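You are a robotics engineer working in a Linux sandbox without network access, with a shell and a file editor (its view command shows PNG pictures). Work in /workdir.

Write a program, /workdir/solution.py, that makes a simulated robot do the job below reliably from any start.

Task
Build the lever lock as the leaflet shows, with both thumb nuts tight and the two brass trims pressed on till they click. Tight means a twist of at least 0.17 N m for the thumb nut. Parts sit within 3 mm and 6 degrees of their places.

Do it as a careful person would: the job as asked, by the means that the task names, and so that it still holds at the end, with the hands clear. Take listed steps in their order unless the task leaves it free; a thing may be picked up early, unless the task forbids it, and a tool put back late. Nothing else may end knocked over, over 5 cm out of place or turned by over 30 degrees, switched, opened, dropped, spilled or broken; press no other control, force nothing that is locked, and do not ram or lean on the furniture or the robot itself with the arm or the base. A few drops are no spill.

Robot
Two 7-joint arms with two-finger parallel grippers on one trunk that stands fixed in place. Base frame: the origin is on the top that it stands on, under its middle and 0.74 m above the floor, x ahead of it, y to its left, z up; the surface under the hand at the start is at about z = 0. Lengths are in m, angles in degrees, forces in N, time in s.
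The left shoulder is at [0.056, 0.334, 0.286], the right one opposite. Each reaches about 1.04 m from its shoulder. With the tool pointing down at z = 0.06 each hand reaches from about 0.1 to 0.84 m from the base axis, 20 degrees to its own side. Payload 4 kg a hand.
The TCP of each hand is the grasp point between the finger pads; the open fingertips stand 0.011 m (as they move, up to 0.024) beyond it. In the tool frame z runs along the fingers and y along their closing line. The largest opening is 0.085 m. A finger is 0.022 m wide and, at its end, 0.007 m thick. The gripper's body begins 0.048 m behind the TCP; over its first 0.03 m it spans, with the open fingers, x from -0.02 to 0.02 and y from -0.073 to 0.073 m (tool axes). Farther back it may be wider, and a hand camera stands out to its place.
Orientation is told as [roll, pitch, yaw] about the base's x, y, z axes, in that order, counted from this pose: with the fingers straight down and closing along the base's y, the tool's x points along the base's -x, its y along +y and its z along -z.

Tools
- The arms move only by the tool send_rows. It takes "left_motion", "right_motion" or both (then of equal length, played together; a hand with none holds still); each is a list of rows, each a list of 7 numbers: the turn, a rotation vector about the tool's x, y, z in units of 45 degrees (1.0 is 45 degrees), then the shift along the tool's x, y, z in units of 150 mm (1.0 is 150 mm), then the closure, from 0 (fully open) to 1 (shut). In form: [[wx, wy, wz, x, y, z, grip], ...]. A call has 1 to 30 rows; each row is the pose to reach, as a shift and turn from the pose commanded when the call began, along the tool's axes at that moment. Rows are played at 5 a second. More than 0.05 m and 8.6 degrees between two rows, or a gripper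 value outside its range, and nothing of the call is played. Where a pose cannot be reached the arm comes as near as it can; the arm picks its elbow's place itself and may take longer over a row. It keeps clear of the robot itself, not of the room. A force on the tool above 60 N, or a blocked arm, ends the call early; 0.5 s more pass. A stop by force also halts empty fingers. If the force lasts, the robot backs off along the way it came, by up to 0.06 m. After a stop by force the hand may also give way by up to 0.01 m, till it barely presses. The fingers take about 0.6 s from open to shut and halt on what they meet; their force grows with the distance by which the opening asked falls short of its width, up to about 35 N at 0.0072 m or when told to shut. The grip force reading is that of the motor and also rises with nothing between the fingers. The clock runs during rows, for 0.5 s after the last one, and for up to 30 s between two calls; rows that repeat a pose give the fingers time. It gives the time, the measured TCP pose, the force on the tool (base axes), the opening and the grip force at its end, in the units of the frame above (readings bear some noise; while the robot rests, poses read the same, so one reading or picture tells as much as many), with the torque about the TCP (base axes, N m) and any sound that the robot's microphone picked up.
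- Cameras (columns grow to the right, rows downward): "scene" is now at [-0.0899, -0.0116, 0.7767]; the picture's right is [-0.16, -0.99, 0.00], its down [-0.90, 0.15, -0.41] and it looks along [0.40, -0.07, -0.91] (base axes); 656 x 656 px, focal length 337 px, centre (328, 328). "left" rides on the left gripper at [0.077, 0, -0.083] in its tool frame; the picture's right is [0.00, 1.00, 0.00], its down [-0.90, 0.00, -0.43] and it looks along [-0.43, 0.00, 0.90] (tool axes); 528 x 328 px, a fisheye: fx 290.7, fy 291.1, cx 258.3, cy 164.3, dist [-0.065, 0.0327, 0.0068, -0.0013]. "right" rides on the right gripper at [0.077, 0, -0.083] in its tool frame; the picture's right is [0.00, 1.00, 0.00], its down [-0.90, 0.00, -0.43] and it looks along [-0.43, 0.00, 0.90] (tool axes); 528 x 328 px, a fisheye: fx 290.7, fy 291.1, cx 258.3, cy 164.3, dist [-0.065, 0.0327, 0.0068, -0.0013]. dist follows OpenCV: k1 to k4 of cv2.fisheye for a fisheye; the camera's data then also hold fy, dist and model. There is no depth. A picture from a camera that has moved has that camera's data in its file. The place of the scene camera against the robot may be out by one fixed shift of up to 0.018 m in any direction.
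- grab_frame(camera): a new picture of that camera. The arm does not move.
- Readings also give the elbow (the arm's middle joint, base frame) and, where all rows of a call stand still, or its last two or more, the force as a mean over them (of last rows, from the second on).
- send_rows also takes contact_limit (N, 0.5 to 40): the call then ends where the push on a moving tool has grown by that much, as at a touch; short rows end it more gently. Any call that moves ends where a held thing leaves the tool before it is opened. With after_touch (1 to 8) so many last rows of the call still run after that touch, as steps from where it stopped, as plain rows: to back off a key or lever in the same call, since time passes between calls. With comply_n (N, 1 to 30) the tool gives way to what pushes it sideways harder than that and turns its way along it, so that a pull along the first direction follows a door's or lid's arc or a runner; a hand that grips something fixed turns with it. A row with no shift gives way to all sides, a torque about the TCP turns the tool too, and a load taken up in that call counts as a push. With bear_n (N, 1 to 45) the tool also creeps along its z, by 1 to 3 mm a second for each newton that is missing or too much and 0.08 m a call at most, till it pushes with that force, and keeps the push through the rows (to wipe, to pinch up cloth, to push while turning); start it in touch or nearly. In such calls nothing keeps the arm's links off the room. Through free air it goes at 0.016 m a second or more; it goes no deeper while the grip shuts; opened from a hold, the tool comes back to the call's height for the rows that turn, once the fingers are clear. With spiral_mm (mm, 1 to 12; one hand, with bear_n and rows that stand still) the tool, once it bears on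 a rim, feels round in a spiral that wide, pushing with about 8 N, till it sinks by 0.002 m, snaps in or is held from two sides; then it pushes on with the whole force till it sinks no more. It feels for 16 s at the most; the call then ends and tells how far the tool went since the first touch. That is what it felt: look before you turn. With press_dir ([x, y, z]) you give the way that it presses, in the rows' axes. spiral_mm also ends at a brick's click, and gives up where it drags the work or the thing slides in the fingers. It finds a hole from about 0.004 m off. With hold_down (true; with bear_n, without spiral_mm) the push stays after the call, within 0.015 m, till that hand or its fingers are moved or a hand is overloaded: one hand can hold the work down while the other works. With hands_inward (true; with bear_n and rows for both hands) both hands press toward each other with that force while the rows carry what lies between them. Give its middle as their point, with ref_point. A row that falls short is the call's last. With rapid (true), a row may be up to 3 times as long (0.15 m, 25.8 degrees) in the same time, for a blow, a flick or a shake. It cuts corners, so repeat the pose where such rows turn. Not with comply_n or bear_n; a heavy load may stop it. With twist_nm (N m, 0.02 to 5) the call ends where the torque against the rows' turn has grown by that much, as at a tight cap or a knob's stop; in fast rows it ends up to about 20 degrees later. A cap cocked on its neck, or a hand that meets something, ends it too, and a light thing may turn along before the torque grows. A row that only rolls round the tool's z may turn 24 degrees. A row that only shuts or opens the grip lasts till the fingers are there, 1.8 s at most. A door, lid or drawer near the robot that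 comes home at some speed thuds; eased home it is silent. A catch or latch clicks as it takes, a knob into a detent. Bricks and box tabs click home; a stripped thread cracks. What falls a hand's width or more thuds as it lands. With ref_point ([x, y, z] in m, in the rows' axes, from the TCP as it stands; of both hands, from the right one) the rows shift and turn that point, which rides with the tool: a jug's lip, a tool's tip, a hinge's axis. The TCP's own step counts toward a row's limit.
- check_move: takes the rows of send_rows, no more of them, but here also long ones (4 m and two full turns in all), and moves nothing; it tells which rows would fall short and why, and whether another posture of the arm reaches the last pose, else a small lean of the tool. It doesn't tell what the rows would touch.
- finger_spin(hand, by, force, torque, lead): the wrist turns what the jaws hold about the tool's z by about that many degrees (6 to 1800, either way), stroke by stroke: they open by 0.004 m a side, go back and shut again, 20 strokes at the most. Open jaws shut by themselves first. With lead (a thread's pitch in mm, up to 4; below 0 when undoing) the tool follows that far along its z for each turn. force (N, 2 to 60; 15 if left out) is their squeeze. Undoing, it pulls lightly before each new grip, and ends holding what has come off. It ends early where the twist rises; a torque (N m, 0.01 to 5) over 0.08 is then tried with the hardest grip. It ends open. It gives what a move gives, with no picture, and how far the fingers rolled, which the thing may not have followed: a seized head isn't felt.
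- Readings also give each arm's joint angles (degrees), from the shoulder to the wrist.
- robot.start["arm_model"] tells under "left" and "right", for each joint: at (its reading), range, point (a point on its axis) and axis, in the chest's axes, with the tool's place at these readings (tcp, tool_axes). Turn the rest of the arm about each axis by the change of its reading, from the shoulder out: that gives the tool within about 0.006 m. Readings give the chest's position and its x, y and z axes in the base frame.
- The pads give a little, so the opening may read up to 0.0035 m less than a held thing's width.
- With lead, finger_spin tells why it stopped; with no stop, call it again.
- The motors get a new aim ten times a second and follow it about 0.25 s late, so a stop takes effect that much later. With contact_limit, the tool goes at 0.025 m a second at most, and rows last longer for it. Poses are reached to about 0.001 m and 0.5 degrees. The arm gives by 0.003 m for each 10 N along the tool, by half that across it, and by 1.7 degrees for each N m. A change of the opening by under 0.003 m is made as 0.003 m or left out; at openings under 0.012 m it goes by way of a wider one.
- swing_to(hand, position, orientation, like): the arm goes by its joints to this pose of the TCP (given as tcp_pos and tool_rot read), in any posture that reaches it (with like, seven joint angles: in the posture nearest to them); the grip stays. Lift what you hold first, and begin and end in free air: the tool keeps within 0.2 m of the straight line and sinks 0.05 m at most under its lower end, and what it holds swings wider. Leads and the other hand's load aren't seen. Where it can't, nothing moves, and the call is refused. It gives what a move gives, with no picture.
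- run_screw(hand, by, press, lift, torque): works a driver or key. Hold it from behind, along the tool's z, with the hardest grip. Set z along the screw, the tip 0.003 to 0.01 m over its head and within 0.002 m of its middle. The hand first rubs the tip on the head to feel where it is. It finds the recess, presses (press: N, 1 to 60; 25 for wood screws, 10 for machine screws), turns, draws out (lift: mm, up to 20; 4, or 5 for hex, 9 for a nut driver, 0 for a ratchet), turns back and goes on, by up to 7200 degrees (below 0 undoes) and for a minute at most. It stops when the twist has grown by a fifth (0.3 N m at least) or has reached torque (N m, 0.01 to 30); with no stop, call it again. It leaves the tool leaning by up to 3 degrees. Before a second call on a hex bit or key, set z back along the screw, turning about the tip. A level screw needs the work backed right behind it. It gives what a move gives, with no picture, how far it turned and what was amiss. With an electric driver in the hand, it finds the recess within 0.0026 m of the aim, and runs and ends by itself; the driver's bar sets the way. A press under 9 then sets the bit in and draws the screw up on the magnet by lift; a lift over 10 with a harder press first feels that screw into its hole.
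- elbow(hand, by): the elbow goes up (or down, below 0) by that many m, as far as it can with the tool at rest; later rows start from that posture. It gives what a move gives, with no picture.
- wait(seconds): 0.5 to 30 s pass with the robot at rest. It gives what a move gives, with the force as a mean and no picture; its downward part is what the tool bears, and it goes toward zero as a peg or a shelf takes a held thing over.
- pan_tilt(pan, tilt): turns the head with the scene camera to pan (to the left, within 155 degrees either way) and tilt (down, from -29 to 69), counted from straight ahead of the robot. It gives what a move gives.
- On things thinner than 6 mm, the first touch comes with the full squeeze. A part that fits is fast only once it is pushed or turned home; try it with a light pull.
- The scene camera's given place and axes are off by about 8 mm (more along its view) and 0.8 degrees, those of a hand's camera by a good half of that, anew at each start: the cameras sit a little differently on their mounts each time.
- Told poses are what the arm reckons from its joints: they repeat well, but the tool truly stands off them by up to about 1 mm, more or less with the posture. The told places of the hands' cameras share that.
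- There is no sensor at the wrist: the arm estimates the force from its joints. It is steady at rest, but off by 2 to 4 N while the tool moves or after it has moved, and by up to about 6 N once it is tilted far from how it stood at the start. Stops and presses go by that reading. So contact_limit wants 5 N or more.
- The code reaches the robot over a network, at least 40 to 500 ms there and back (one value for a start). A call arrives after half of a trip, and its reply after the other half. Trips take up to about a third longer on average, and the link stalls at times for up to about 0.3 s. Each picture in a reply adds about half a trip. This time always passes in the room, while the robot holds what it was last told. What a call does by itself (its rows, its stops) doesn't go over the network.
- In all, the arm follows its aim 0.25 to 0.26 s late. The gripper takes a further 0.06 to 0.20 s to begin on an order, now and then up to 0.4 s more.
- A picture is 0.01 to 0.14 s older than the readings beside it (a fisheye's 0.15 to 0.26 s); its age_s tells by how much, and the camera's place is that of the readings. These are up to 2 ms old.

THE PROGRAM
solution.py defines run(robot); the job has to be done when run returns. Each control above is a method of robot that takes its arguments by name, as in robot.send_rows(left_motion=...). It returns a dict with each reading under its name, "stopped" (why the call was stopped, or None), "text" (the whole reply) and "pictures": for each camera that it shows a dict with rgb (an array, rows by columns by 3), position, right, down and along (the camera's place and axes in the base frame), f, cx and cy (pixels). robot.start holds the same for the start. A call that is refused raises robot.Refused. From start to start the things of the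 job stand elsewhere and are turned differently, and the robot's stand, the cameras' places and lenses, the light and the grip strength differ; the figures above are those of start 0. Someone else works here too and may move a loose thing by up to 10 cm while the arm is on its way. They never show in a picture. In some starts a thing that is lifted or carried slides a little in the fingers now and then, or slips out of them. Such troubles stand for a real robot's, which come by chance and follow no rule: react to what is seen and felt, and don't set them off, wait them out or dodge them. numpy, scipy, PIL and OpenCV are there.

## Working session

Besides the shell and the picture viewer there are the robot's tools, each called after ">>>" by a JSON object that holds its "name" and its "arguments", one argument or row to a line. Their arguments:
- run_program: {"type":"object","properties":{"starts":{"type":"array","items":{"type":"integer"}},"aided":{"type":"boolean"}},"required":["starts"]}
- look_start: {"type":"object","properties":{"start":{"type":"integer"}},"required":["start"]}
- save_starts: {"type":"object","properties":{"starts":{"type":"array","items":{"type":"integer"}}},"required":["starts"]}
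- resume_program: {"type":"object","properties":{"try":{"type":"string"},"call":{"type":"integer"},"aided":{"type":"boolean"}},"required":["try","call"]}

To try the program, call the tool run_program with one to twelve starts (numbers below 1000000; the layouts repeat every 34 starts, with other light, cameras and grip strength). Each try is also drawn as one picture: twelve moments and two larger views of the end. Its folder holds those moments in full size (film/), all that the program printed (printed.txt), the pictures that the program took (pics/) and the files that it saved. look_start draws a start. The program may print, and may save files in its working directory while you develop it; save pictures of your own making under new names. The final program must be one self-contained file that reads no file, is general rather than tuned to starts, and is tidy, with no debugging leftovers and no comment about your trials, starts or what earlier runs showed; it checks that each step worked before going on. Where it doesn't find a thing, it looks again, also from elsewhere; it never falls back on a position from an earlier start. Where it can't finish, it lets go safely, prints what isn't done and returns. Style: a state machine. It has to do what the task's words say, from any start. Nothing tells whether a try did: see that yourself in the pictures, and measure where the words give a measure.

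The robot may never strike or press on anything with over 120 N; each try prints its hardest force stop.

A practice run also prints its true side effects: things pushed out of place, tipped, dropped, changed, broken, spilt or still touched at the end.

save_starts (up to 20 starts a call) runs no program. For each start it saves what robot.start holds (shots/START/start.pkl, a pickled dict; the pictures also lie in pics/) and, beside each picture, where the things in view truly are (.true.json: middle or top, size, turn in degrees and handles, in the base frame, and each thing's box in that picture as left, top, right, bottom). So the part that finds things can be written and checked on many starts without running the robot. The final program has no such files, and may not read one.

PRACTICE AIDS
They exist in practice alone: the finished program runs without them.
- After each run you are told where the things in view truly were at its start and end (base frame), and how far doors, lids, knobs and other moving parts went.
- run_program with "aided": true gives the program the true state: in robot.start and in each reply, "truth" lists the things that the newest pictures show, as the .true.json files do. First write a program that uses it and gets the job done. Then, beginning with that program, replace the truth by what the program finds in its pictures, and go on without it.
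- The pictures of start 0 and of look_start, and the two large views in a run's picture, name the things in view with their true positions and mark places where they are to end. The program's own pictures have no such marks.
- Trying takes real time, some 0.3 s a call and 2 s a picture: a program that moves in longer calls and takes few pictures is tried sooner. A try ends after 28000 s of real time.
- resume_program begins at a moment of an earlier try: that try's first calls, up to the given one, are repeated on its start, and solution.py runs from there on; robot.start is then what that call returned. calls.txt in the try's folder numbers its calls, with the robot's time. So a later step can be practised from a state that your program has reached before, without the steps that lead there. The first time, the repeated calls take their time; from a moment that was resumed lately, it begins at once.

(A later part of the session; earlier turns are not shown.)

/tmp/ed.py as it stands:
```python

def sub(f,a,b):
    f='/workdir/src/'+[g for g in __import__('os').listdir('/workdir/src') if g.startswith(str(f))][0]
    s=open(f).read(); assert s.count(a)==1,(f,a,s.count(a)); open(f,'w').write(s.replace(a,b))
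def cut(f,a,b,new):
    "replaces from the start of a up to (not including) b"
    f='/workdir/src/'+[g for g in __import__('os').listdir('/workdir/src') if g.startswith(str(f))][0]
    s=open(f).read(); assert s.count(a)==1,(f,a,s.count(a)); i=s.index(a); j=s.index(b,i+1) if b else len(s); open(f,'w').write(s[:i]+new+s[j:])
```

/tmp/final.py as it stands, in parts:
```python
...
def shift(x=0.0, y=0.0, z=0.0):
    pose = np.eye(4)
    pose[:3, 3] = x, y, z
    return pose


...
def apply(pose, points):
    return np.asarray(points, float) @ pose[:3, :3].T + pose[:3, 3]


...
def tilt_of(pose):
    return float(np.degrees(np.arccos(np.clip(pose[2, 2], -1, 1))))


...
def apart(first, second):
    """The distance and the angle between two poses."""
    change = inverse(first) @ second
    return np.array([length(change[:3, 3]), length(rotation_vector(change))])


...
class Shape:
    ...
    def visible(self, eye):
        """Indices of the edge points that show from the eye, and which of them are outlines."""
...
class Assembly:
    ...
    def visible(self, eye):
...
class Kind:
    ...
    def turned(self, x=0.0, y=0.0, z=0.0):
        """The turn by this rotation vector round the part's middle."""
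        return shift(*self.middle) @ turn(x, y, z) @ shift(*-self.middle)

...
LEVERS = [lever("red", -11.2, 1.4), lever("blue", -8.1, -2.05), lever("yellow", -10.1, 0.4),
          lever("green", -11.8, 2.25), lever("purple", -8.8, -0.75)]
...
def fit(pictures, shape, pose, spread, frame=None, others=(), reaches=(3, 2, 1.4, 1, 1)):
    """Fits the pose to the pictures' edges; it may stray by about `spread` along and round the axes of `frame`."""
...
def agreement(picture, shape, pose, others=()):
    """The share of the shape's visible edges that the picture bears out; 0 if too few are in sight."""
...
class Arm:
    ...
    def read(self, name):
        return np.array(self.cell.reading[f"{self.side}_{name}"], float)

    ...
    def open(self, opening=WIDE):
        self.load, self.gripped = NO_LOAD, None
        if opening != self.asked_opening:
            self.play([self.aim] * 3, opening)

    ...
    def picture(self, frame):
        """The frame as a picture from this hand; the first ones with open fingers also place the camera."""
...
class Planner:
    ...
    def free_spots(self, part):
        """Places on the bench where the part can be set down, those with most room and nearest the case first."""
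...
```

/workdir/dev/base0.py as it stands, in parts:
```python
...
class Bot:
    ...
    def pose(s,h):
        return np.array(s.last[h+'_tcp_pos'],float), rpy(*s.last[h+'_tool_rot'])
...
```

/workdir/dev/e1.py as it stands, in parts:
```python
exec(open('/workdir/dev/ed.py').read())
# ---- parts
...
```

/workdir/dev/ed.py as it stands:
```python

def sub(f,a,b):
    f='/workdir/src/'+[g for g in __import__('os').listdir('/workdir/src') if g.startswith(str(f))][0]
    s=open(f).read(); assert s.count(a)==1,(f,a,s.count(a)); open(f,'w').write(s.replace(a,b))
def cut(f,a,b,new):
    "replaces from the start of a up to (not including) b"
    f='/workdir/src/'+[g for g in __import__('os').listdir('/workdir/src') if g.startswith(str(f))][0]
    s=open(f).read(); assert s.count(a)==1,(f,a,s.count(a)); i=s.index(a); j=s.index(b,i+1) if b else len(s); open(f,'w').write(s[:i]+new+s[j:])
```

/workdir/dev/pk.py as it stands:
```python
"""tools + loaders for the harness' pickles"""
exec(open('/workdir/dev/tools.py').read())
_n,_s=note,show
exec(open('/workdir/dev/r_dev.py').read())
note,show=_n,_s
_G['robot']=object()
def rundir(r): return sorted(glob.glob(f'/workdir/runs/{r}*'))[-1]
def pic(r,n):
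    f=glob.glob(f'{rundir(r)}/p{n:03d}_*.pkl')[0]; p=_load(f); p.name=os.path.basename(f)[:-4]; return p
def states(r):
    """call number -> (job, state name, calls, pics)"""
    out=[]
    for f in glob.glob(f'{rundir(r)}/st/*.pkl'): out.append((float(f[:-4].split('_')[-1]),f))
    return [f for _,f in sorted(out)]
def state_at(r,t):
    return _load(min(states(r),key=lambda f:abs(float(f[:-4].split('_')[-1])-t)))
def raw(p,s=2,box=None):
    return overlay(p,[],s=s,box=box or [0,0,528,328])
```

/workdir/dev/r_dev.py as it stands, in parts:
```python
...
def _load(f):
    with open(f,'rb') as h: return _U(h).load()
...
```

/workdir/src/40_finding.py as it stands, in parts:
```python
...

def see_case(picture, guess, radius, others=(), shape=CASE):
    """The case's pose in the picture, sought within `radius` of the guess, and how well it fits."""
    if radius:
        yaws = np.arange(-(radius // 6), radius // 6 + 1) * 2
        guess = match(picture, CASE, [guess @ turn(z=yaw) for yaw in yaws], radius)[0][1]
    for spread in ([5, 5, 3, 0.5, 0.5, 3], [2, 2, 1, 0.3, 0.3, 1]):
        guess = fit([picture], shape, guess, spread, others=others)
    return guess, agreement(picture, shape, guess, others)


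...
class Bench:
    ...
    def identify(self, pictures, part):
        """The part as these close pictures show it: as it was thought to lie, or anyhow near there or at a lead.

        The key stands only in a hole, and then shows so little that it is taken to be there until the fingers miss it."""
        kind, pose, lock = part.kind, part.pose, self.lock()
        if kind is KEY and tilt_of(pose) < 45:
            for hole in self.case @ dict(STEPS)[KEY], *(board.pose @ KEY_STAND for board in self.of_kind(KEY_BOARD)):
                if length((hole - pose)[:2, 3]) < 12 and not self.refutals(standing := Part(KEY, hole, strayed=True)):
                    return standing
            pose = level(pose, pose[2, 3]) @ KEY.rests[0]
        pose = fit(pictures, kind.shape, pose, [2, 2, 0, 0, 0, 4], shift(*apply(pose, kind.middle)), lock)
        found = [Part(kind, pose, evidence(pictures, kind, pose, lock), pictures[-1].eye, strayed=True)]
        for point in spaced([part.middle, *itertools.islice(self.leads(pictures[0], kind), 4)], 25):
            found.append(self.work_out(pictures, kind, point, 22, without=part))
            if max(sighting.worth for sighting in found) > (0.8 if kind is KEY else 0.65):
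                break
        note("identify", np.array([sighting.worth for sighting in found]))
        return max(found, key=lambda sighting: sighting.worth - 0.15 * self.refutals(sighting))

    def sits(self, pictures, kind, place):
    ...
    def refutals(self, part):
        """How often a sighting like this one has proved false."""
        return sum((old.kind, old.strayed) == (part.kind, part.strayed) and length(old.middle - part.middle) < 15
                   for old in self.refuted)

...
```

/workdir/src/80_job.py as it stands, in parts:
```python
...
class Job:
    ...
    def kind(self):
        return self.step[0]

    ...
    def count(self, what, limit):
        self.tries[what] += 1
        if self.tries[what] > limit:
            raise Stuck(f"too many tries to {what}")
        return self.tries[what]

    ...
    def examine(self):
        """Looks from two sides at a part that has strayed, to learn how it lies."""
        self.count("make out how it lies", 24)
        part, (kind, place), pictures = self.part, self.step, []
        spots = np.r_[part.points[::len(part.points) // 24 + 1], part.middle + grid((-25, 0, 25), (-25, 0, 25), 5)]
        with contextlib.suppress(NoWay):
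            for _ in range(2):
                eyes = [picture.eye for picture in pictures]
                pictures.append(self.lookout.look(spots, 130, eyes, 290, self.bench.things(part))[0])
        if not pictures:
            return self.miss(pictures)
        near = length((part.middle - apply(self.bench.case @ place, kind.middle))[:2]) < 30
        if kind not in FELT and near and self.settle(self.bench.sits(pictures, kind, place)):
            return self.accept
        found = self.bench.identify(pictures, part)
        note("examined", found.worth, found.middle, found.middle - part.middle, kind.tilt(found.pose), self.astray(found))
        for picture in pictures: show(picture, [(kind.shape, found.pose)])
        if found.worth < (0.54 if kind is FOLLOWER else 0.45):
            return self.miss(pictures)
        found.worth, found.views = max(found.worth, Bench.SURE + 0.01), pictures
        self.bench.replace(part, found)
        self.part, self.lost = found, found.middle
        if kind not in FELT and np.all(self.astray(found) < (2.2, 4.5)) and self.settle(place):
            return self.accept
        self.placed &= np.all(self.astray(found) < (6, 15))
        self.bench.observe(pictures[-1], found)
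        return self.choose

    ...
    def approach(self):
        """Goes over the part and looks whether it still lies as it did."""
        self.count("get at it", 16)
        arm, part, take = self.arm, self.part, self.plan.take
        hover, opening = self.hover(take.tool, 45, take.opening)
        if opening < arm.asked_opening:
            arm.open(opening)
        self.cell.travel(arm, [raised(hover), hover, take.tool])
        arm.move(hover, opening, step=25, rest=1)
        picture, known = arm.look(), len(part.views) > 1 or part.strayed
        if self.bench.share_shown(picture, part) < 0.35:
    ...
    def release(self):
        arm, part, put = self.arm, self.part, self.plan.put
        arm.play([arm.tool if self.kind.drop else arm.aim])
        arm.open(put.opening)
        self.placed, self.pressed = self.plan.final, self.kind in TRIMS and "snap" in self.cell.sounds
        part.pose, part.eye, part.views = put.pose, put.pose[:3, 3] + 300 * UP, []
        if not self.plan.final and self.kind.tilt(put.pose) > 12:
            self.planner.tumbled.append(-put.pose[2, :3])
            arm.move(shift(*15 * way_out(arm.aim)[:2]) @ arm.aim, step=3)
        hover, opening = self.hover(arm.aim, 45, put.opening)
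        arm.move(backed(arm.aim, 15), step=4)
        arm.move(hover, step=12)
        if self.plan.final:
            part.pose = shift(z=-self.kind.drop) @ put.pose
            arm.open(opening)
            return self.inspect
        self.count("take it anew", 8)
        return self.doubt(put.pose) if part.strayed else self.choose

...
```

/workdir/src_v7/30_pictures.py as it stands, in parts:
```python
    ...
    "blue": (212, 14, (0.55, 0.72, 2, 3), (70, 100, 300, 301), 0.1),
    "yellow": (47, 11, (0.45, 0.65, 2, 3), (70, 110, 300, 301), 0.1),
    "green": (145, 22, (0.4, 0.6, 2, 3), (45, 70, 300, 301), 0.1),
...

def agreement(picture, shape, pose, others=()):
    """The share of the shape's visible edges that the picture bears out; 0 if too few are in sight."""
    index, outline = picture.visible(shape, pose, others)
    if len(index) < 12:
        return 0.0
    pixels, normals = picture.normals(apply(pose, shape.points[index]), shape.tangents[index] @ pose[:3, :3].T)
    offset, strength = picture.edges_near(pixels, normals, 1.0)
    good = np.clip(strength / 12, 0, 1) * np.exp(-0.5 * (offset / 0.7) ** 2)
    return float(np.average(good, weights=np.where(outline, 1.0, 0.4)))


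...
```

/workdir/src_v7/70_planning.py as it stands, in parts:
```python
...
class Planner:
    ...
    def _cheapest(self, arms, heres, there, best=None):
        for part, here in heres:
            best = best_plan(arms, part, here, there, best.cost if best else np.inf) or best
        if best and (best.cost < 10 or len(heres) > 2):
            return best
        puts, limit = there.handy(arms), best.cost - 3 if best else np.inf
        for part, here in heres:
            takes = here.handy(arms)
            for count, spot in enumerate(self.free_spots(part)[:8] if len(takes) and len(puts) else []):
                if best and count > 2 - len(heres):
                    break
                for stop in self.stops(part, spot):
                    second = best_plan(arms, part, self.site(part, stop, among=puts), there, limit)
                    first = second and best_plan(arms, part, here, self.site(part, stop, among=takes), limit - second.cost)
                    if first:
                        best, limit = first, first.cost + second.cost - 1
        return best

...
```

```bash
cd /workdir; python - <<'E'
exec(open('/workdir/dev/ed.py').read())
sub(30,'"yellow": (47, 11, (0.45, 0.65, 2, 3)','"yellow": (47, 11, (0.1, 0.55, 2, 3)')
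sub(30,'''def agreement(picture, shape, pose, others=()):
    """The share of the shape's visible edges that the picture bears out; 0 if too few are in sight."""
    index, outline = picture.visible(shape, pose, others)
''','''def agreement(picture, shape, pose, others=(), marked=None):
    """The share of the shape's visible edges, or of the marked ones, that the picture bears out; 0 if too few show."""
    index, outline = picture.visible(shape, pose, others)
    if marked is not None:
        index, outline = index[marked[index]], outline[marked[index]]
''')
sub(40,'''def see_case(picture''','''def either_side_up(pictures, kind, pose, others):
    """Of a lever in this pose and the same turned over, the pose whose notch and gate the pictures bear out."""
    over = kind.turned(x=180)
    marked = cdist(kind.shape.points, apply(over, kind.shape.points)).min(1) > 0.75
    poses = pose, fit(pictures, kind.shape, pose @ over, [1, 1, 0.3, 1, 1, 2], shift(*apply(pose, kind.middle)), others)
    return max(poses, key=lambda pose: sum(agreement(picture, kind.shape, pose, others, marked) for picture in pictures))


def see_case(picture''')
sub(40,'''        return max(found, key=lambda sighting: sighting.worth - 0.15 * self.refutals(sighting))
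''','''        best = max(found, key=lambda sighting: sighting.worth - 0.15 * self.refutals(sighting))
        if kind in LEVERS:
            best.pose = either_side_up(pictures, kind, best.pose, lock)
        return best
''')
sub(70,"enumerate(self.free_spots(part)[:8] if len(takes)","enumerate(self.free_spots(part)[:24] if len(takes)")
sub(80,'self.count("take it anew", 8)','self.count("take it anew", 14)')
sub(80,'self.count("make out how it lies", 24)','self.count("make out how it lies", 36)')
sub(80,'self.count("get at it", 16)','self.count("get at it", 28)')
E
cat > /tmp/t_es.py <<'E'
exec(open('/workdir/dev/pk.py').read())
D=_load('/tmp/levers.pkl')
for k,(R,t,p,lock) in enumerate(D):
    a=either_side_up(p.views,p.kind,p.pose,lock); b=either_side_up(p.views,p.kind,p.pose@p.kind.turned(x=180),lock)
    if apart(a,p.pose)[1]>30 or apart(b,p.pose)[1]>30: print(k,R,t,tilt_of(p.pose),apart(a,p.pose),apart(b,p.pose))
E
OMP_NUM_THREADS=1 python /tmp/t_es.py; cp -r dev/bench /tmp/bench_old; (OMP_NUM_THREADS=1 python dev/t_find.py a > /tmp/fa.txt 2>&1 &) ; (OMP_NUM_THREADS=1 python dev/t_find.py b > /tmp/fb.txt 2>&1 &); cat dev/r_knob.py; cat dev/t_moves.py
```

```text
35 030_start310 1034.0 128.70767820020856 [  4.02 179.05] [  4. 180.]
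51 031_start348 608.0 0.36833671698001946 [  4.   179.75] [  4. 180.]


def _true():
    t = _G['last'].get('truth'); things = t['things'] if isinstance(t, dict) else t
    return next((x for x in things or [] if 'spindle knob' in x['name']), None)

def _experiment(robot):
    start = int(os.getcwd().split('start')[-1]); rng = np.random.default_rng(start)
    job = Job(robot); _G['job'] = job
    state = job.find_case
    while state != job.choose: state = state()
    bench = job.bench; places = dict(STEPS); data = []
    Job.step = property(lambda self: (KNOB, places[KNOB]))
    for cycle in range(3):
        job.tries.clear(); job.lost = None
        try:
            state = job.choose
            while state != job.approach: state = state()
            arm = job.arm
            if cycle == 0:
                yaw0 = yaw_of(job.plan.take.tool @ DOWN)
                for k in range(5):
                    tool = planar(*job.part.middle[:2], 0, yaw0 + 22.5 * (k - 2)) @ tool_at((75, 0, 85), 0, 25)
                    try: job.cell.travel(arm, [raised(tool), tool])
                    except NoWay as e: note('no view', e); continue
                    arm.open()
                    if Relief(tool[:3, 3], bench.things()).headroom(apply(tool, hand_points(WIDE)), 6) > 5: arm.move(tool, step=15)
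                    p = arm.look(); data.append(dict(what='bench', cycle=cycle, pic=p, true=_true(), pose=job.part.pose))
            while state != job.carry:
                state = state()
            arm = job.arm; base = arm.aim
            for k, (z, yaw) in enumerate(((0, 0), (40, 0), (60, 40), (60, -40), (60, 0))):
                tool = about(base, yaw) @ shift(z=z) @ base
                if not job.cell.room.stance(arm.limb, [arm.aim, tool]): continue
                arm.move(tool, step=15)
                p = arm.look(); data.append(dict(what='hand', cycle=cycle, pic=p, true=_true(), pose=arm.tool @ job.plan.held))
            _dump(data, 'knob.pkl')
            plan = job.planner.way_down(job.plan)
            job.plan = plan; state = job.carry
            while state != job.choose: state = state()
            job.part.pose = job.part.pose @ turn(z=rng.uniform(-45, 45) if cycle else rng.uniform(-15, 15))
            Bench.recognise = lambda self, picture, kind, point, old=Bench.recognise: old(self, picture, kind, point) if kind is not KNOB else Part(kind, np.eye(4), 0.0)
            Bench.track = lambda self, picture, part, old=Bench.track: old(self, picture, part) if part.kind is not KNOB else Part(KNOB, fit([picture], KNOB_HEAD, part.pose, [3, 3, 0, 0, 0, 0]), 0.8, picture.eye)
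        except (Trouble, Stuck) as e:
            note('skip', e); break
    _dump(data, 'knob.pkl')

def run(robot):
    _G['robot'] = robot
    try: _experiment(robot)
    except Exception: note(traceback.format_exc()); print(traceback.format_exc()[-900:])
# blind offline run of all motions (fake robot, true poses)
exec(open('/workdir/dev/fake.py').read())
src=open('/workdir/dev/t_plan.py').read(); exec(src[src.index('KINDS='):src.index("if __name__")])
Arm.picture=lambda s,f: Picture(f,s.side,s.tool,s.opening)
class F(Fake):
    def grab_frame(s,camera): return s.r
_c=Cell.call
def call(self,name,**k):
    r=dict(getattr(self.robot,name)(**k)); r.setdefault('text',''); r['stopped']=None; self.reading=r; return r
Cell.call=call
LOG=[]
def note(*a): LOG.append(' '.join(map(str,a)))
def blind(k,rng,looks=True):
    _,b=setup(k); rob=F(k); cell=Cell(rob); cell.room=b.room; job=Job.__new__(Job); job.cell=cell; job.bench=b; job.planner=Planner(b)
    job.lookout=Lookout(cell); job.tries=collections.Counter(); job.lost=None; out=[]; t0=time.time(); hops=[]
    for K,G in STEPS:
        parts=b.of_kind(K)
        try:
          for _ in range(3 if parts else 0):
            LOG.clear(); st='look'
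            if looks:
                sp=b.spots(); c=sp[rng.integers(len(sp))]
                try: job.lookout.look(sp[length(sp-c)<130],rng.choice([130,190,240]),sight=400)
                except NoWay as e: out.append(f'look {apply(inverse(b.case),c).round()} {e}')
            job.choose(); pl=job.plan; arm=job.arm; st='approach'
            hover,op=job.hover(pl.take.tool,45,pl.take.opening)
            cell.travel(arm,[raised(hover),hover,pl.take.tool]); arm.move(pl.take.tool,step=25)
            arm.load=load_of(K,pl.held); arm.move(shift(z=20)@arm.aim); st='carry'; n=len(rob.log)
            job.carry(); hops.append(len(rob.log)-n)
            if 'high carry' in LOG: out.append(f'{K.name}: high')
            arm.move(pl.put.tool,step=25); arm.load=NO_LOAD; arm.move(shift(z=45)@arm.aim)
            pl.part.pose=pl.put.pose
            if pl.final: break
        except (Trouble,Stuck) as e:
            out.append(f'{K.name}: {st} {e}')
            for a in cell.arms: a.load=NO_LOAD
        if parts: b.loose.remove(job.part if job.part in b.loose else parts[0])
        b.fitted.append((K,G))
    print(k,'%.0fs'%(time.time()-t0),'hops',np.mean(hops).round(1),max(hops),'|',' | '.join(out),flush=True)
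if __name__=='__main__':
  for k in (list(map(int,sys.argv[1:])) if sys.argv[1] not in 'ab' else range('ab'.index(sys.argv[1]),34,2)):
    blind(k,np.random.default_rng(k))
```

```bash
cd /workdir; ls; ls src dev; tail -30 /tmp/fa.txt; tail -30 /tmp/fb.txt; ps aux | grep python | head
```

```text
build.sh
dev
l.sh
m.py
mont.py
pics
runs
shots
show.py
solution.py
src
src_v1
src_v2
src_v3
src_v4
src_v5
src_v6
src_v7
start0
v
dev:
ba0.py
ba1.py
ba2.py
base0.py
bench
bot.py
cam.py
case0.pkl
case1.pkl
cases.pkl
col0.pkl
col0.py
e1.py
ed.py
every.txt
ex1.py
fake.py
final.py
fing.py
fing2.py
foldata.pkl
foldata2.pkl
mem.sh
parts0.py
parts1.py
pk.py
q1.py
r_dev.py
r_drop.py
r_inj.py
r_knob.py
r_prof.py
r_survey.py
scene0.py
spdata.pkl
stats.py
t_aims.py
t_ex.py
t_ex2.py
t_find.py
t_flip.py
t_flip2.py
t_fol.py
t_fol2.py
t_ins.py
t_insp.py
t_knob.py
t_map.py
t_moves.py
t_np.py
t_nut.py
t_plan.py
t_re.py
t_share.py
t_sp.py
t_sp2.py
t_sp3.py
t_sp4.py
t_survey.py
t_tangle.py
t_tum.py
tmp.py
tools.py
v_gauge.py
v_last.py

src:
10_geometry.py
20_shapes.py
25_parts.py
30_pictures.py
40_finding.py
50_limb.py
60_arm.py
65_views.py
70_planning.py
80_job.py
0: 18s [10, 6, 2, 0, 0, 0, 0, 0, 0] [('yellow lever', 0.55)] BAD yellow lever 18mm 177deg w0.55
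4: 20s [11, 5, 2, 1, 1, 0, 0, 0, 0] [] BAD key barrel 0mm 25deg w0.81
35: 16s [11, 10, 4, 0, 0, 0, 0, 0] [] BAD spring 4mm 153deg w0.66
39: 21s [10, 8, 6, 1, 0, 0, 0, 0, 0] [] BAD spring 3mm 13deg w0.69
41: 23s [11, 6, 3, 1, 1, 1, 1, 1] [('spring', 0.54)]
43: 27s [13, 9, 5, 3, 2, 2, 1, 1, 0] [] BAD spring 2mm 13deg w0.67
45: 19s [8, 6, 1, 1, 1, 1, 1, 1] [('yellow lever', 0.56), ('spring', 0.53)] BAD spring 492mm 76deg w0.53
47: 24s [14, 6, 2, 2, 2, 1, 1, 1, 1] [('spring', 0.53)] BAD spring 3mm 150deg w0.53 BAD sleeve 11mm 1deg w0.80
49: 17s [9, 6, 1, 0, 0, 0, 0, 0, 0] []
51: 21s [14, 6, 5, 1, 1, 1, 0] [('spring', 0.58)]
53: 21s [11, 6, 5, 2, 1, 1, 0, 0, 0] [] BAD key barrel 1mm 15deg w0.69
55: 17s [11, 7, 5, 2, 1, 1, 0, 0] [] BAD key barrel 1mm 32deg w0.80
57: 20s [13, 9, 4, 1] [] MISSING oval trim
59: 15s [8, 3, 3, 1, 1, 0, 0, 0] [] BAD key barrel 0mm 22deg w0.80
61: 23s [11, 6, 3, 1, 1, 1, 1, 1] [('spring', 0.31)] BAD spring 471mm 17deg w0.31
63: 15s [12, 6, 3, 0, 0, 0, 0, 0] [('spring', 0.56)]
65: 18s [14, 7, 3, 0, 0, 0, 0, 0] []
2: 26s [12, 10, 4, 4, 1, 0, 0] []
33: 20s [13, 11, 5, 1, 1, 0, 0, 0] [('green lever', 0.56)]
37: 29s [9, 4, 2, 0, 0, 0, 0] [] BAD key barrel 0mm 116deg w0.67
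40: 38s [13, 10, 5, 2, 1, 0, 0, 0] [('lever board', 0.58)] BAD key barrel 1mm 25deg w0.79
42: 30s [9, 2, 2, 2, 2, 1, 1, 1] [('spring', 0.47)] BAD key barrel 1mm 71deg w0.71
44: 23s [13, 10, 3, 1, 0, 0, 0, 0] []
46: 24s [12, 8, 4, 2, 2, 0, 0, 0, 0] [] BAD spring 2mm 14deg w0.64
48: 20s [11, 5, 3, 1, 1, 0, 0, 0, 0] [] BAD key barrel 0mm 22deg w0.70
50: 18s [11, 4, 1, 1, 1, 0, 0, 0] [] BAD key barrel 1mm 46deg w0.87
52: 18s [13, 8, 5, 1, 1, 1, 1, 1] [('spring', 0.42)] BAD spring 4mm 120deg w0.42 BAD key barrel 1mm 105deg w0.77
54: 18s [13, 8, 2, 1, 1, 0, 0, 0] [] BAD spring 9mm 104deg w0.59
56: 23s [13, 11, 3, 3, 1, 1, 1, 0] []
58: 21s [14, 8, 3, 1, 0, 0, 0, 0, 0] [] BAD spring 1mm 150deg w0.70
60: 15s [14, 7, 2, 0, 0, 0, 0] [('spring', 0.57)] BAD key barrel 1mm 25deg w0.74
62: 19s [12, 7, 2, 1, 0, 0, 0, 0] [] BAD key barrel 2mm 18deg w0.66
64: 26s [14, 9, 2, 1, 1, 2, 2, 2] [('sleeve', 0.58), ('key', 0.31)] MISSING lever board BAD red lever 19mm 2deg w0.69 BAD blue lever 17mm 0deg w0.78 BAD yellow lever 10mm 0deg w0.77 BAD green lever 10mm 1deg w0.58 BAD purple lever 18mm 0deg w0.78 BAD key barrel 1mm 108deg w0.70 BAD key 10mm 0deg w0.31
66: 23s [11, 9, 5, 3, 1, 1, 1, 1] [('spring', 0.46)] BAD spring 3mm 19deg w0.46 BAD key barrel 0mm 88deg w0.75
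agent    10659  0.0  0.0   4320  2600 ?        S    12:31   0:00 grep python
```

```bash
cd /workdir; wc -l src/*
```

```text
   298 src/10_geometry.py
   103 src/20_shapes.py
   191 src/25_parts.py
   320 src/30_pictures.py
   494 src/40_finding.py
   299 src/50_limb.py
   237 src/60_arm.py
    63 src/65_views.py
   293 src/70_planning.py
   510 src/80_job.py
  2808 total
```

```bash
cd /workdir; sed -n 1,270p src/80_job.py
```

```text
# ----------------------------------------------------------------------------------------------
# The job: a state machine in which each state is a method that gives the next one
# ----------------------------------------------------------------------------------------------

class Job:
    # How far round the place where a part was lost each search goes, and from what height.
    SEARCHES = (130, 190), (200, 160), (np.inf, 240), (90, 130), (np.inf, 170), (np.inf, 200)

    def __init__(self, robot):
        self.cell = Cell(robot)
        self.lookout = Lookout(self.cell)
        self.bench = self.planner = self.plan = self.part = self.lost = self.goal = self.held = None
        self.entry, self.gauged, self.placed, self.pressed = 0.0, 0.0, False, False
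        self.tries, self.poked, self.flaws = collections.Counter(), [], []

    def run(self, state):
        while state:
            try:
                state = state()
            except (Trouble, ArithmeticError, LookupError, RuntimeError, ValueError, cv2.error) as trouble:
                print(f"{self.kind.name}: {trouble}")
                state = self.note_slip if isinstance(trouble, Slipped) else self.recover
            except Stuck as reason:
                print(f"{self.kind.name}: {reason}")
                state = self.pass_over if self.placed else self.give_up

    @property
    def arm(self):
        return self.plan.arm

    @property
    def step(self):
        return STEPS[min(len(self.bench.fitted), len(STEPS) - 1) if self.bench else 0]

    @property
    def kind(self):
        return self.step[0]

    def seat(self, case):
        """The pose in which the next part is let go."""
        return case @ shift(z=self.kind.drop) @ self.step[1]

    def count(self, what, limit):
        self.tries[what] += 1
        if self.tries[what] > limit:
            raise Stuck(f"too many tries to {what}")
        return self.tries[what]

    # Looking round

    def find_case(self):
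        turn_of_head = (None, 0, 40, -40)[self.count("find the case", 4) - 1]
        reply = self.cell.reading
        if turn_of_head is not None:
            self.cell.call("pan_tilt", pan=turn_of_head, tilt=60)
            reply = self.cell.call("grab_frame", camera="scene")
        limbs = [arm.limb for arm in self.cell.arms]
        for _, guess in case_guesses(Picture(reply["pictures"]["scene"], "scene"))[:3]:
            self.cell.room = Room(level(guess), limbs)
            picture, _ = self.lookout.look(apply(level(guess), grid((-90, 0, 90), (-80, 0, 80), 30)), 160, sight=300)
            case, worth = see_case(picture, level(guess), 30)
            note("case", case[:3, 3], yaw_of(case), worth)
            if worth > 0.45:
                self.cell.room = Room(level(case), limbs)
                self.bench = Bench(level(case), self.cell.room)
                self.planner = Planner(self.bench)
                self.bench.observe(picture)
                return self.survey
        return self.find_case

    def scan(self, spots, height, kinds):
        """Looks at the spots until all parts of these kinds have been seen for sure."""
        while len(spots) > 2 and set(kinds) & set(self.bench.missing()):
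            try:
                picture, shown = self.lookout.look(spots, height, sight=1.9 * height)
            except NoWay:
                return
            self.bench.observe(picture)
            note("scan", len(spots), shown.sum(), [kind.name for kind in self.bench.missing()])
            if not shown.any():
                return
            spots = spots[~shown]

    def survey(self):
        self.scan(self.bench.spots(), 240, self.bench.wanted)
        return self.choose

    def seek(self):
        """Looks for the next part round the place where it was lost and all over the bench, in turn."""
        attempt = self.count("find it", len(self.SEARCHES))
        spots, (radius, height) = self.bench.spots(), self.SEARCHES[attempt - 1]
        if attempt > 1:
            self.bench.strayed = self.kind
        if self.lost is not None:
            self.scan(spots[length((spots - self.lost)[:, :2]) < radius], height, [self.kind])
        elif radius == np.inf:
            self.scan(spots, height, [self.kind])
        return self.seek if len(self.bench.of_kind(self.kind)) < self.bench.wanted.count(self.kind) else self.choose

    def lose(self, point):
        self.lost, self.tries["find it"] = point, 0

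    def doubt(self, pose):
        """Notes that the part may lie anyhow near this pose."""
        self.bench.replace(self.part, Part(self.kind, pose, Bench.DOUBTFUL + 0.01, strayed=True))
        self.bench.strayed = self.kind
        self.lose(apply(pose, self.kind.middle))
        return self.choose

    def miss(self, pictures):
        """Forgets the part, which is not where it was thought to be, and looks for it elsewhere in these pictures."""
        self.bench.refute(self.part)
        for picture in pictures:
            self.bench.observe(picture)
        return self.seek

    def examine(self):
        """Looks from two sides at a part that has strayed, to learn how it lies."""
        self.count("make out how it lies", 36)
        part, (kind, place), pictures = self.part, self.step, []
        spots = np.r_[part.points[::len(part.points) // 24 + 1], part.middle + grid((-25, 0, 25), (-25, 0, 25), 5)]
        with contextlib.suppress(NoWay):
            for _ in range(2):
                eyes = [picture.eye for picture in pictures]
                pictures.append(self.lookout.look(spots, 130, eyes, 290, self.bench.things(part))[0])
        if not pictures:
            return self.miss(pictures)
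        near = length((part.middle - apply(self.bench.case @ place, kind.middle))[:2]) < 30
        if kind not in FELT and near and self.settle(self.bench.sits(pictures, kind, place)):
            return self.accept
        found = self.bench.identify(pictures, part)
        note("examined", found.worth, found.middle, found.middle - part.middle, kind.tilt(found.pose), self.astray(found))
        for picture in pictures: show(picture, [(kind.shape, found.pose)])
        if found.worth < (0.54 if kind is FOLLOWER else 0.45):
            return self.miss(pictures)
        found.worth, found.views = max(found.worth, Bench.SURE + 0.01), pictures
        self.bench.replace(part, found)
        self.part, self.lost = found, found.middle
        if kind not in FELT and np.all(self.astray(found) < (2.2, 4.5)) and self.settle(place):
            return self.accept
        self.placed &= np.all(self.astray(found) < (6, 15))
        self.bench.observe(pictures[-1], found)
        return self.choose

    def astray(self, part):
        """By what distance and angle the part is off its place in the lock."""
        place, middle = self.bench.case @ self.step[1], shift(*part.kind.middle)
        return min((apart(part.pose @ twin @ middle, place @ middle) for twin in part.kind.twins), key=lambda off: off[1])

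    # Taking a part

    def choose(self):
        if len(self.bench.fitted) == len(STEPS):
            return self.finish
        parts = self.bench.of_kind(self.kind)
        parts = [part for part in parts if part.strayed][:1] or parts
        if not parts:
            return self.seek
        self.part = parts[0]
        if self.part.strayed and not self.part.views:
            return self.examine
        willing = [arm for arm in self.cell.arms if self.tries[arm.side] <= self.tries[self.cell.other(arm).side] + 1]
        goal = self.seat(self.bench.case)
        plan = self.planner.plan(willing, parts, goal) or (len(willing) < 2 and self.planner.plan(self.cell.arms, parts, goal))
        if not plan:
            self.count("find a way to take it", 3)
            return self.doubt(self.part.pose)
        self.plan, self.part = plan, plan.part
        note("plan", self.kind.name, self.arm.side, plan.cost, plan.final, 180 - tilt_of(plan.take.tool), 180 - tilt_of(plan.put.tool), plan.take.cost, plan.put.cost, plan.width, self.kind.tilt(plan.put.pose))
        return self.approach

    def hover(self, tool, distance, least):
        """The pose this far back from the given one, raised till the fingers can open, and how far they can: `least` or more."""
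        pose = backed(tool, distance)
        headroom = Relief(pose[:3, 3], self.bench.things()).headroom(apply(pose, hand_points(WIDE, 50, 15)), 6)
        pose = shift(z=max(0, 6 - headroom)) @ pose
        clear = (opening for opening in (WIDE, 65, 45) if self.cell.room.clearance(apply(pose, hand_points(opening))) > 5)
        return pose, max(least, next(clear, least))

    def approach(self):
        """Goes over the part and looks whether it still lies as it did."""
        self.count("get at it", 28)
        arm, part, take = self.arm, self.part, self.plan.take
        hover, opening = self.hover(take.tool, 45, take.opening)
        if opening < arm.asked_opening:
            arm.open(opening)
        self.cell.travel(arm, [raised(hover), hover, take.tool])
        arm.move(hover, opening, step=25, rest=1)
        picture, known = arm.look(), len(part.views) > 1 or part.strayed
        if self.bench.share_shown(picture, part) < 0.35:
            note("hidden", self.bench.share_shown(picture, part))
            return self.grasp if part.views else self.doubt(part.pose)
        now = self.bench.confirm(picture, part) if known else self.bench.measure(picture, part)
        note("close look", now.worth, (inverse(part.pose) @ now.pose)[:3, 3], rotation_vector(inverse(part.pose) @ now.pose), len(part.views))
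        if part.strayed: show(picture, [(part.kind.shape, now.pose)])
        if now.worth < 0.27:
            self.lose(part.middle)
            return self.miss([picture])
        if known:
            self.plan = self.plan._replace(take=take._replace(tool=now.pose @ inverse(part.pose) @ take.tool))
            part.pose = now.pose
            return self.grasp
        if now.worth < 0.46:
            return self.doubt(now.pose)
        part.pose, part.worth, part.eye, part.views = now.pose, max(now.worth, Bench.SURE + 0.01), now.eye, now.views
        self.bench.observe(picture, part)
        again = self.planner.stand(self.plan, part.pose)
        if again and again.cost < take.cost + 1 and np.all(apart(again.tool, take.tool) < (15, 25)):
            self.plan = self.plan._replace(take=again)
            return self.grasp
        state = self.choose()
        if state == self.approach and self.part is part and self.arm is arm:
            if np.all(apart(self.plan.take.tool, take.tool) < (15, 25)):
                return self.grasp
        return state

    def grasp(self):
        arm, take, width = self.arm, self.plan.take, self.plan.width
        arm.move(self.hover(take.tool, 30, take.opening)[0], take.opening, step=15, rest=2)
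        fingers = apply(take.tool, hand_points(take.opening))
        depth = -Relief(take.tool[:3, 3], self.bench.things()).headroom(fingers, 12)
        arm.move(backed(take.tool, min(max(depth, 0) + 8, length((arm.aim - take.tool)[:3, 3]))), step=6)
        arm.feel(take.tool, step=2)
        off = (inverse(arm.tool) @ take.tool)[:3, 3]
        note("down", off, take.opening, arm.opening)
        blocked = arm.tool[2, 3] - take.tool[2, 3] > 2.5 or length(off) > 4
        if blocked or not arm.close_on(width):
            note("closed", arm.opening, width)
            if arm.opening < 2:
                self.bench.refute(self.part)
            arm.open(take.opening)
            self.doubt(self.part.pose)
            raise Trouble("the fingers met something beside it" if blocked else "the fingers did not close on it")
        note("closed", arm.opening, width, arm.read("ft_force"))
        self.plan = self.plan._replace(held=shift(off[0], 0, off[2]) @ self.plan.held)
        arm.load, arm.gripped, self.placed = load_of(self.kind, self.plan.held), arm.opening, False
        closed = arm.aim
        if self.kind in FELT and self.plan.final and self.astray(self.part)[0] < 9:
            if self.kind is KEY:
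                return self.release
            if arm.move(shift(z=10) @ closed, step=2, contact_limit=12):
                arm.move(closed)
                self.goal = level(closed @ self.plan.held, self.seat(self.bench.case)[2, 3])
                return self.screw
        arm.move(shift(z=20) @ closed, step=5)
        return self.gauge if self.kind is KNOB and self.plan.final else self.carry

    def gauge(self):
        """Measures how the knob's square spindle is turned, over the bench against several backgrounds."""
        arm, held, base = self.arm, self.plan.held, shift(z=20) @ self.plan.take.tool
        points, things = np.r_[apply(held, KNOB.shape.points), hand_points(self.plan.width)], self.bench.things(self.part)
        base = shift(z=max(0, 10 - Relief(base[:3, 3], things).headroom(apply(base, points), 45))) @ base
        if length((base - arm.aim)[:2, 3]) > 10:
            self.cell.bring(arm, [base], points, things)
        self.tries["gauge"] += 1
        self.gauged, pictures = arm.opening, []
        for z, yaw in (0, 0), (15, 0), (15, 30), (15, -30), (40, -60), (40, 0), (40, 60):
            tool = about(base, yaw) @ shift(z=z) @ base
            if not yaw or self.cell.passes(arm, tool):
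                arm.move(tool, step=15)
                if self.rolled():
                    return self.gauge
                pictures.append(arm.look())
        heads = [inverse(picture.tool) @ fit([picture], KNOB_HEAD, picture.tool @ held, [1, 1, 1, 0.5, 0.5, 0]) for picture in pictures]
        held = held @ turn(z=see_spindle(pictures, np.median(heads, 0)))
        note("gauge", yaw_of(inverse(self.plan.held) @ held), np.array([see_spindle(pictures[k::2], np.median(heads, 0)) for k in (0, 1)]))
        self.plan = self.plan._replace(held=held)
        put = self.planner.stand(self.plan, self.seat(self.bench.case), seat=True)
```

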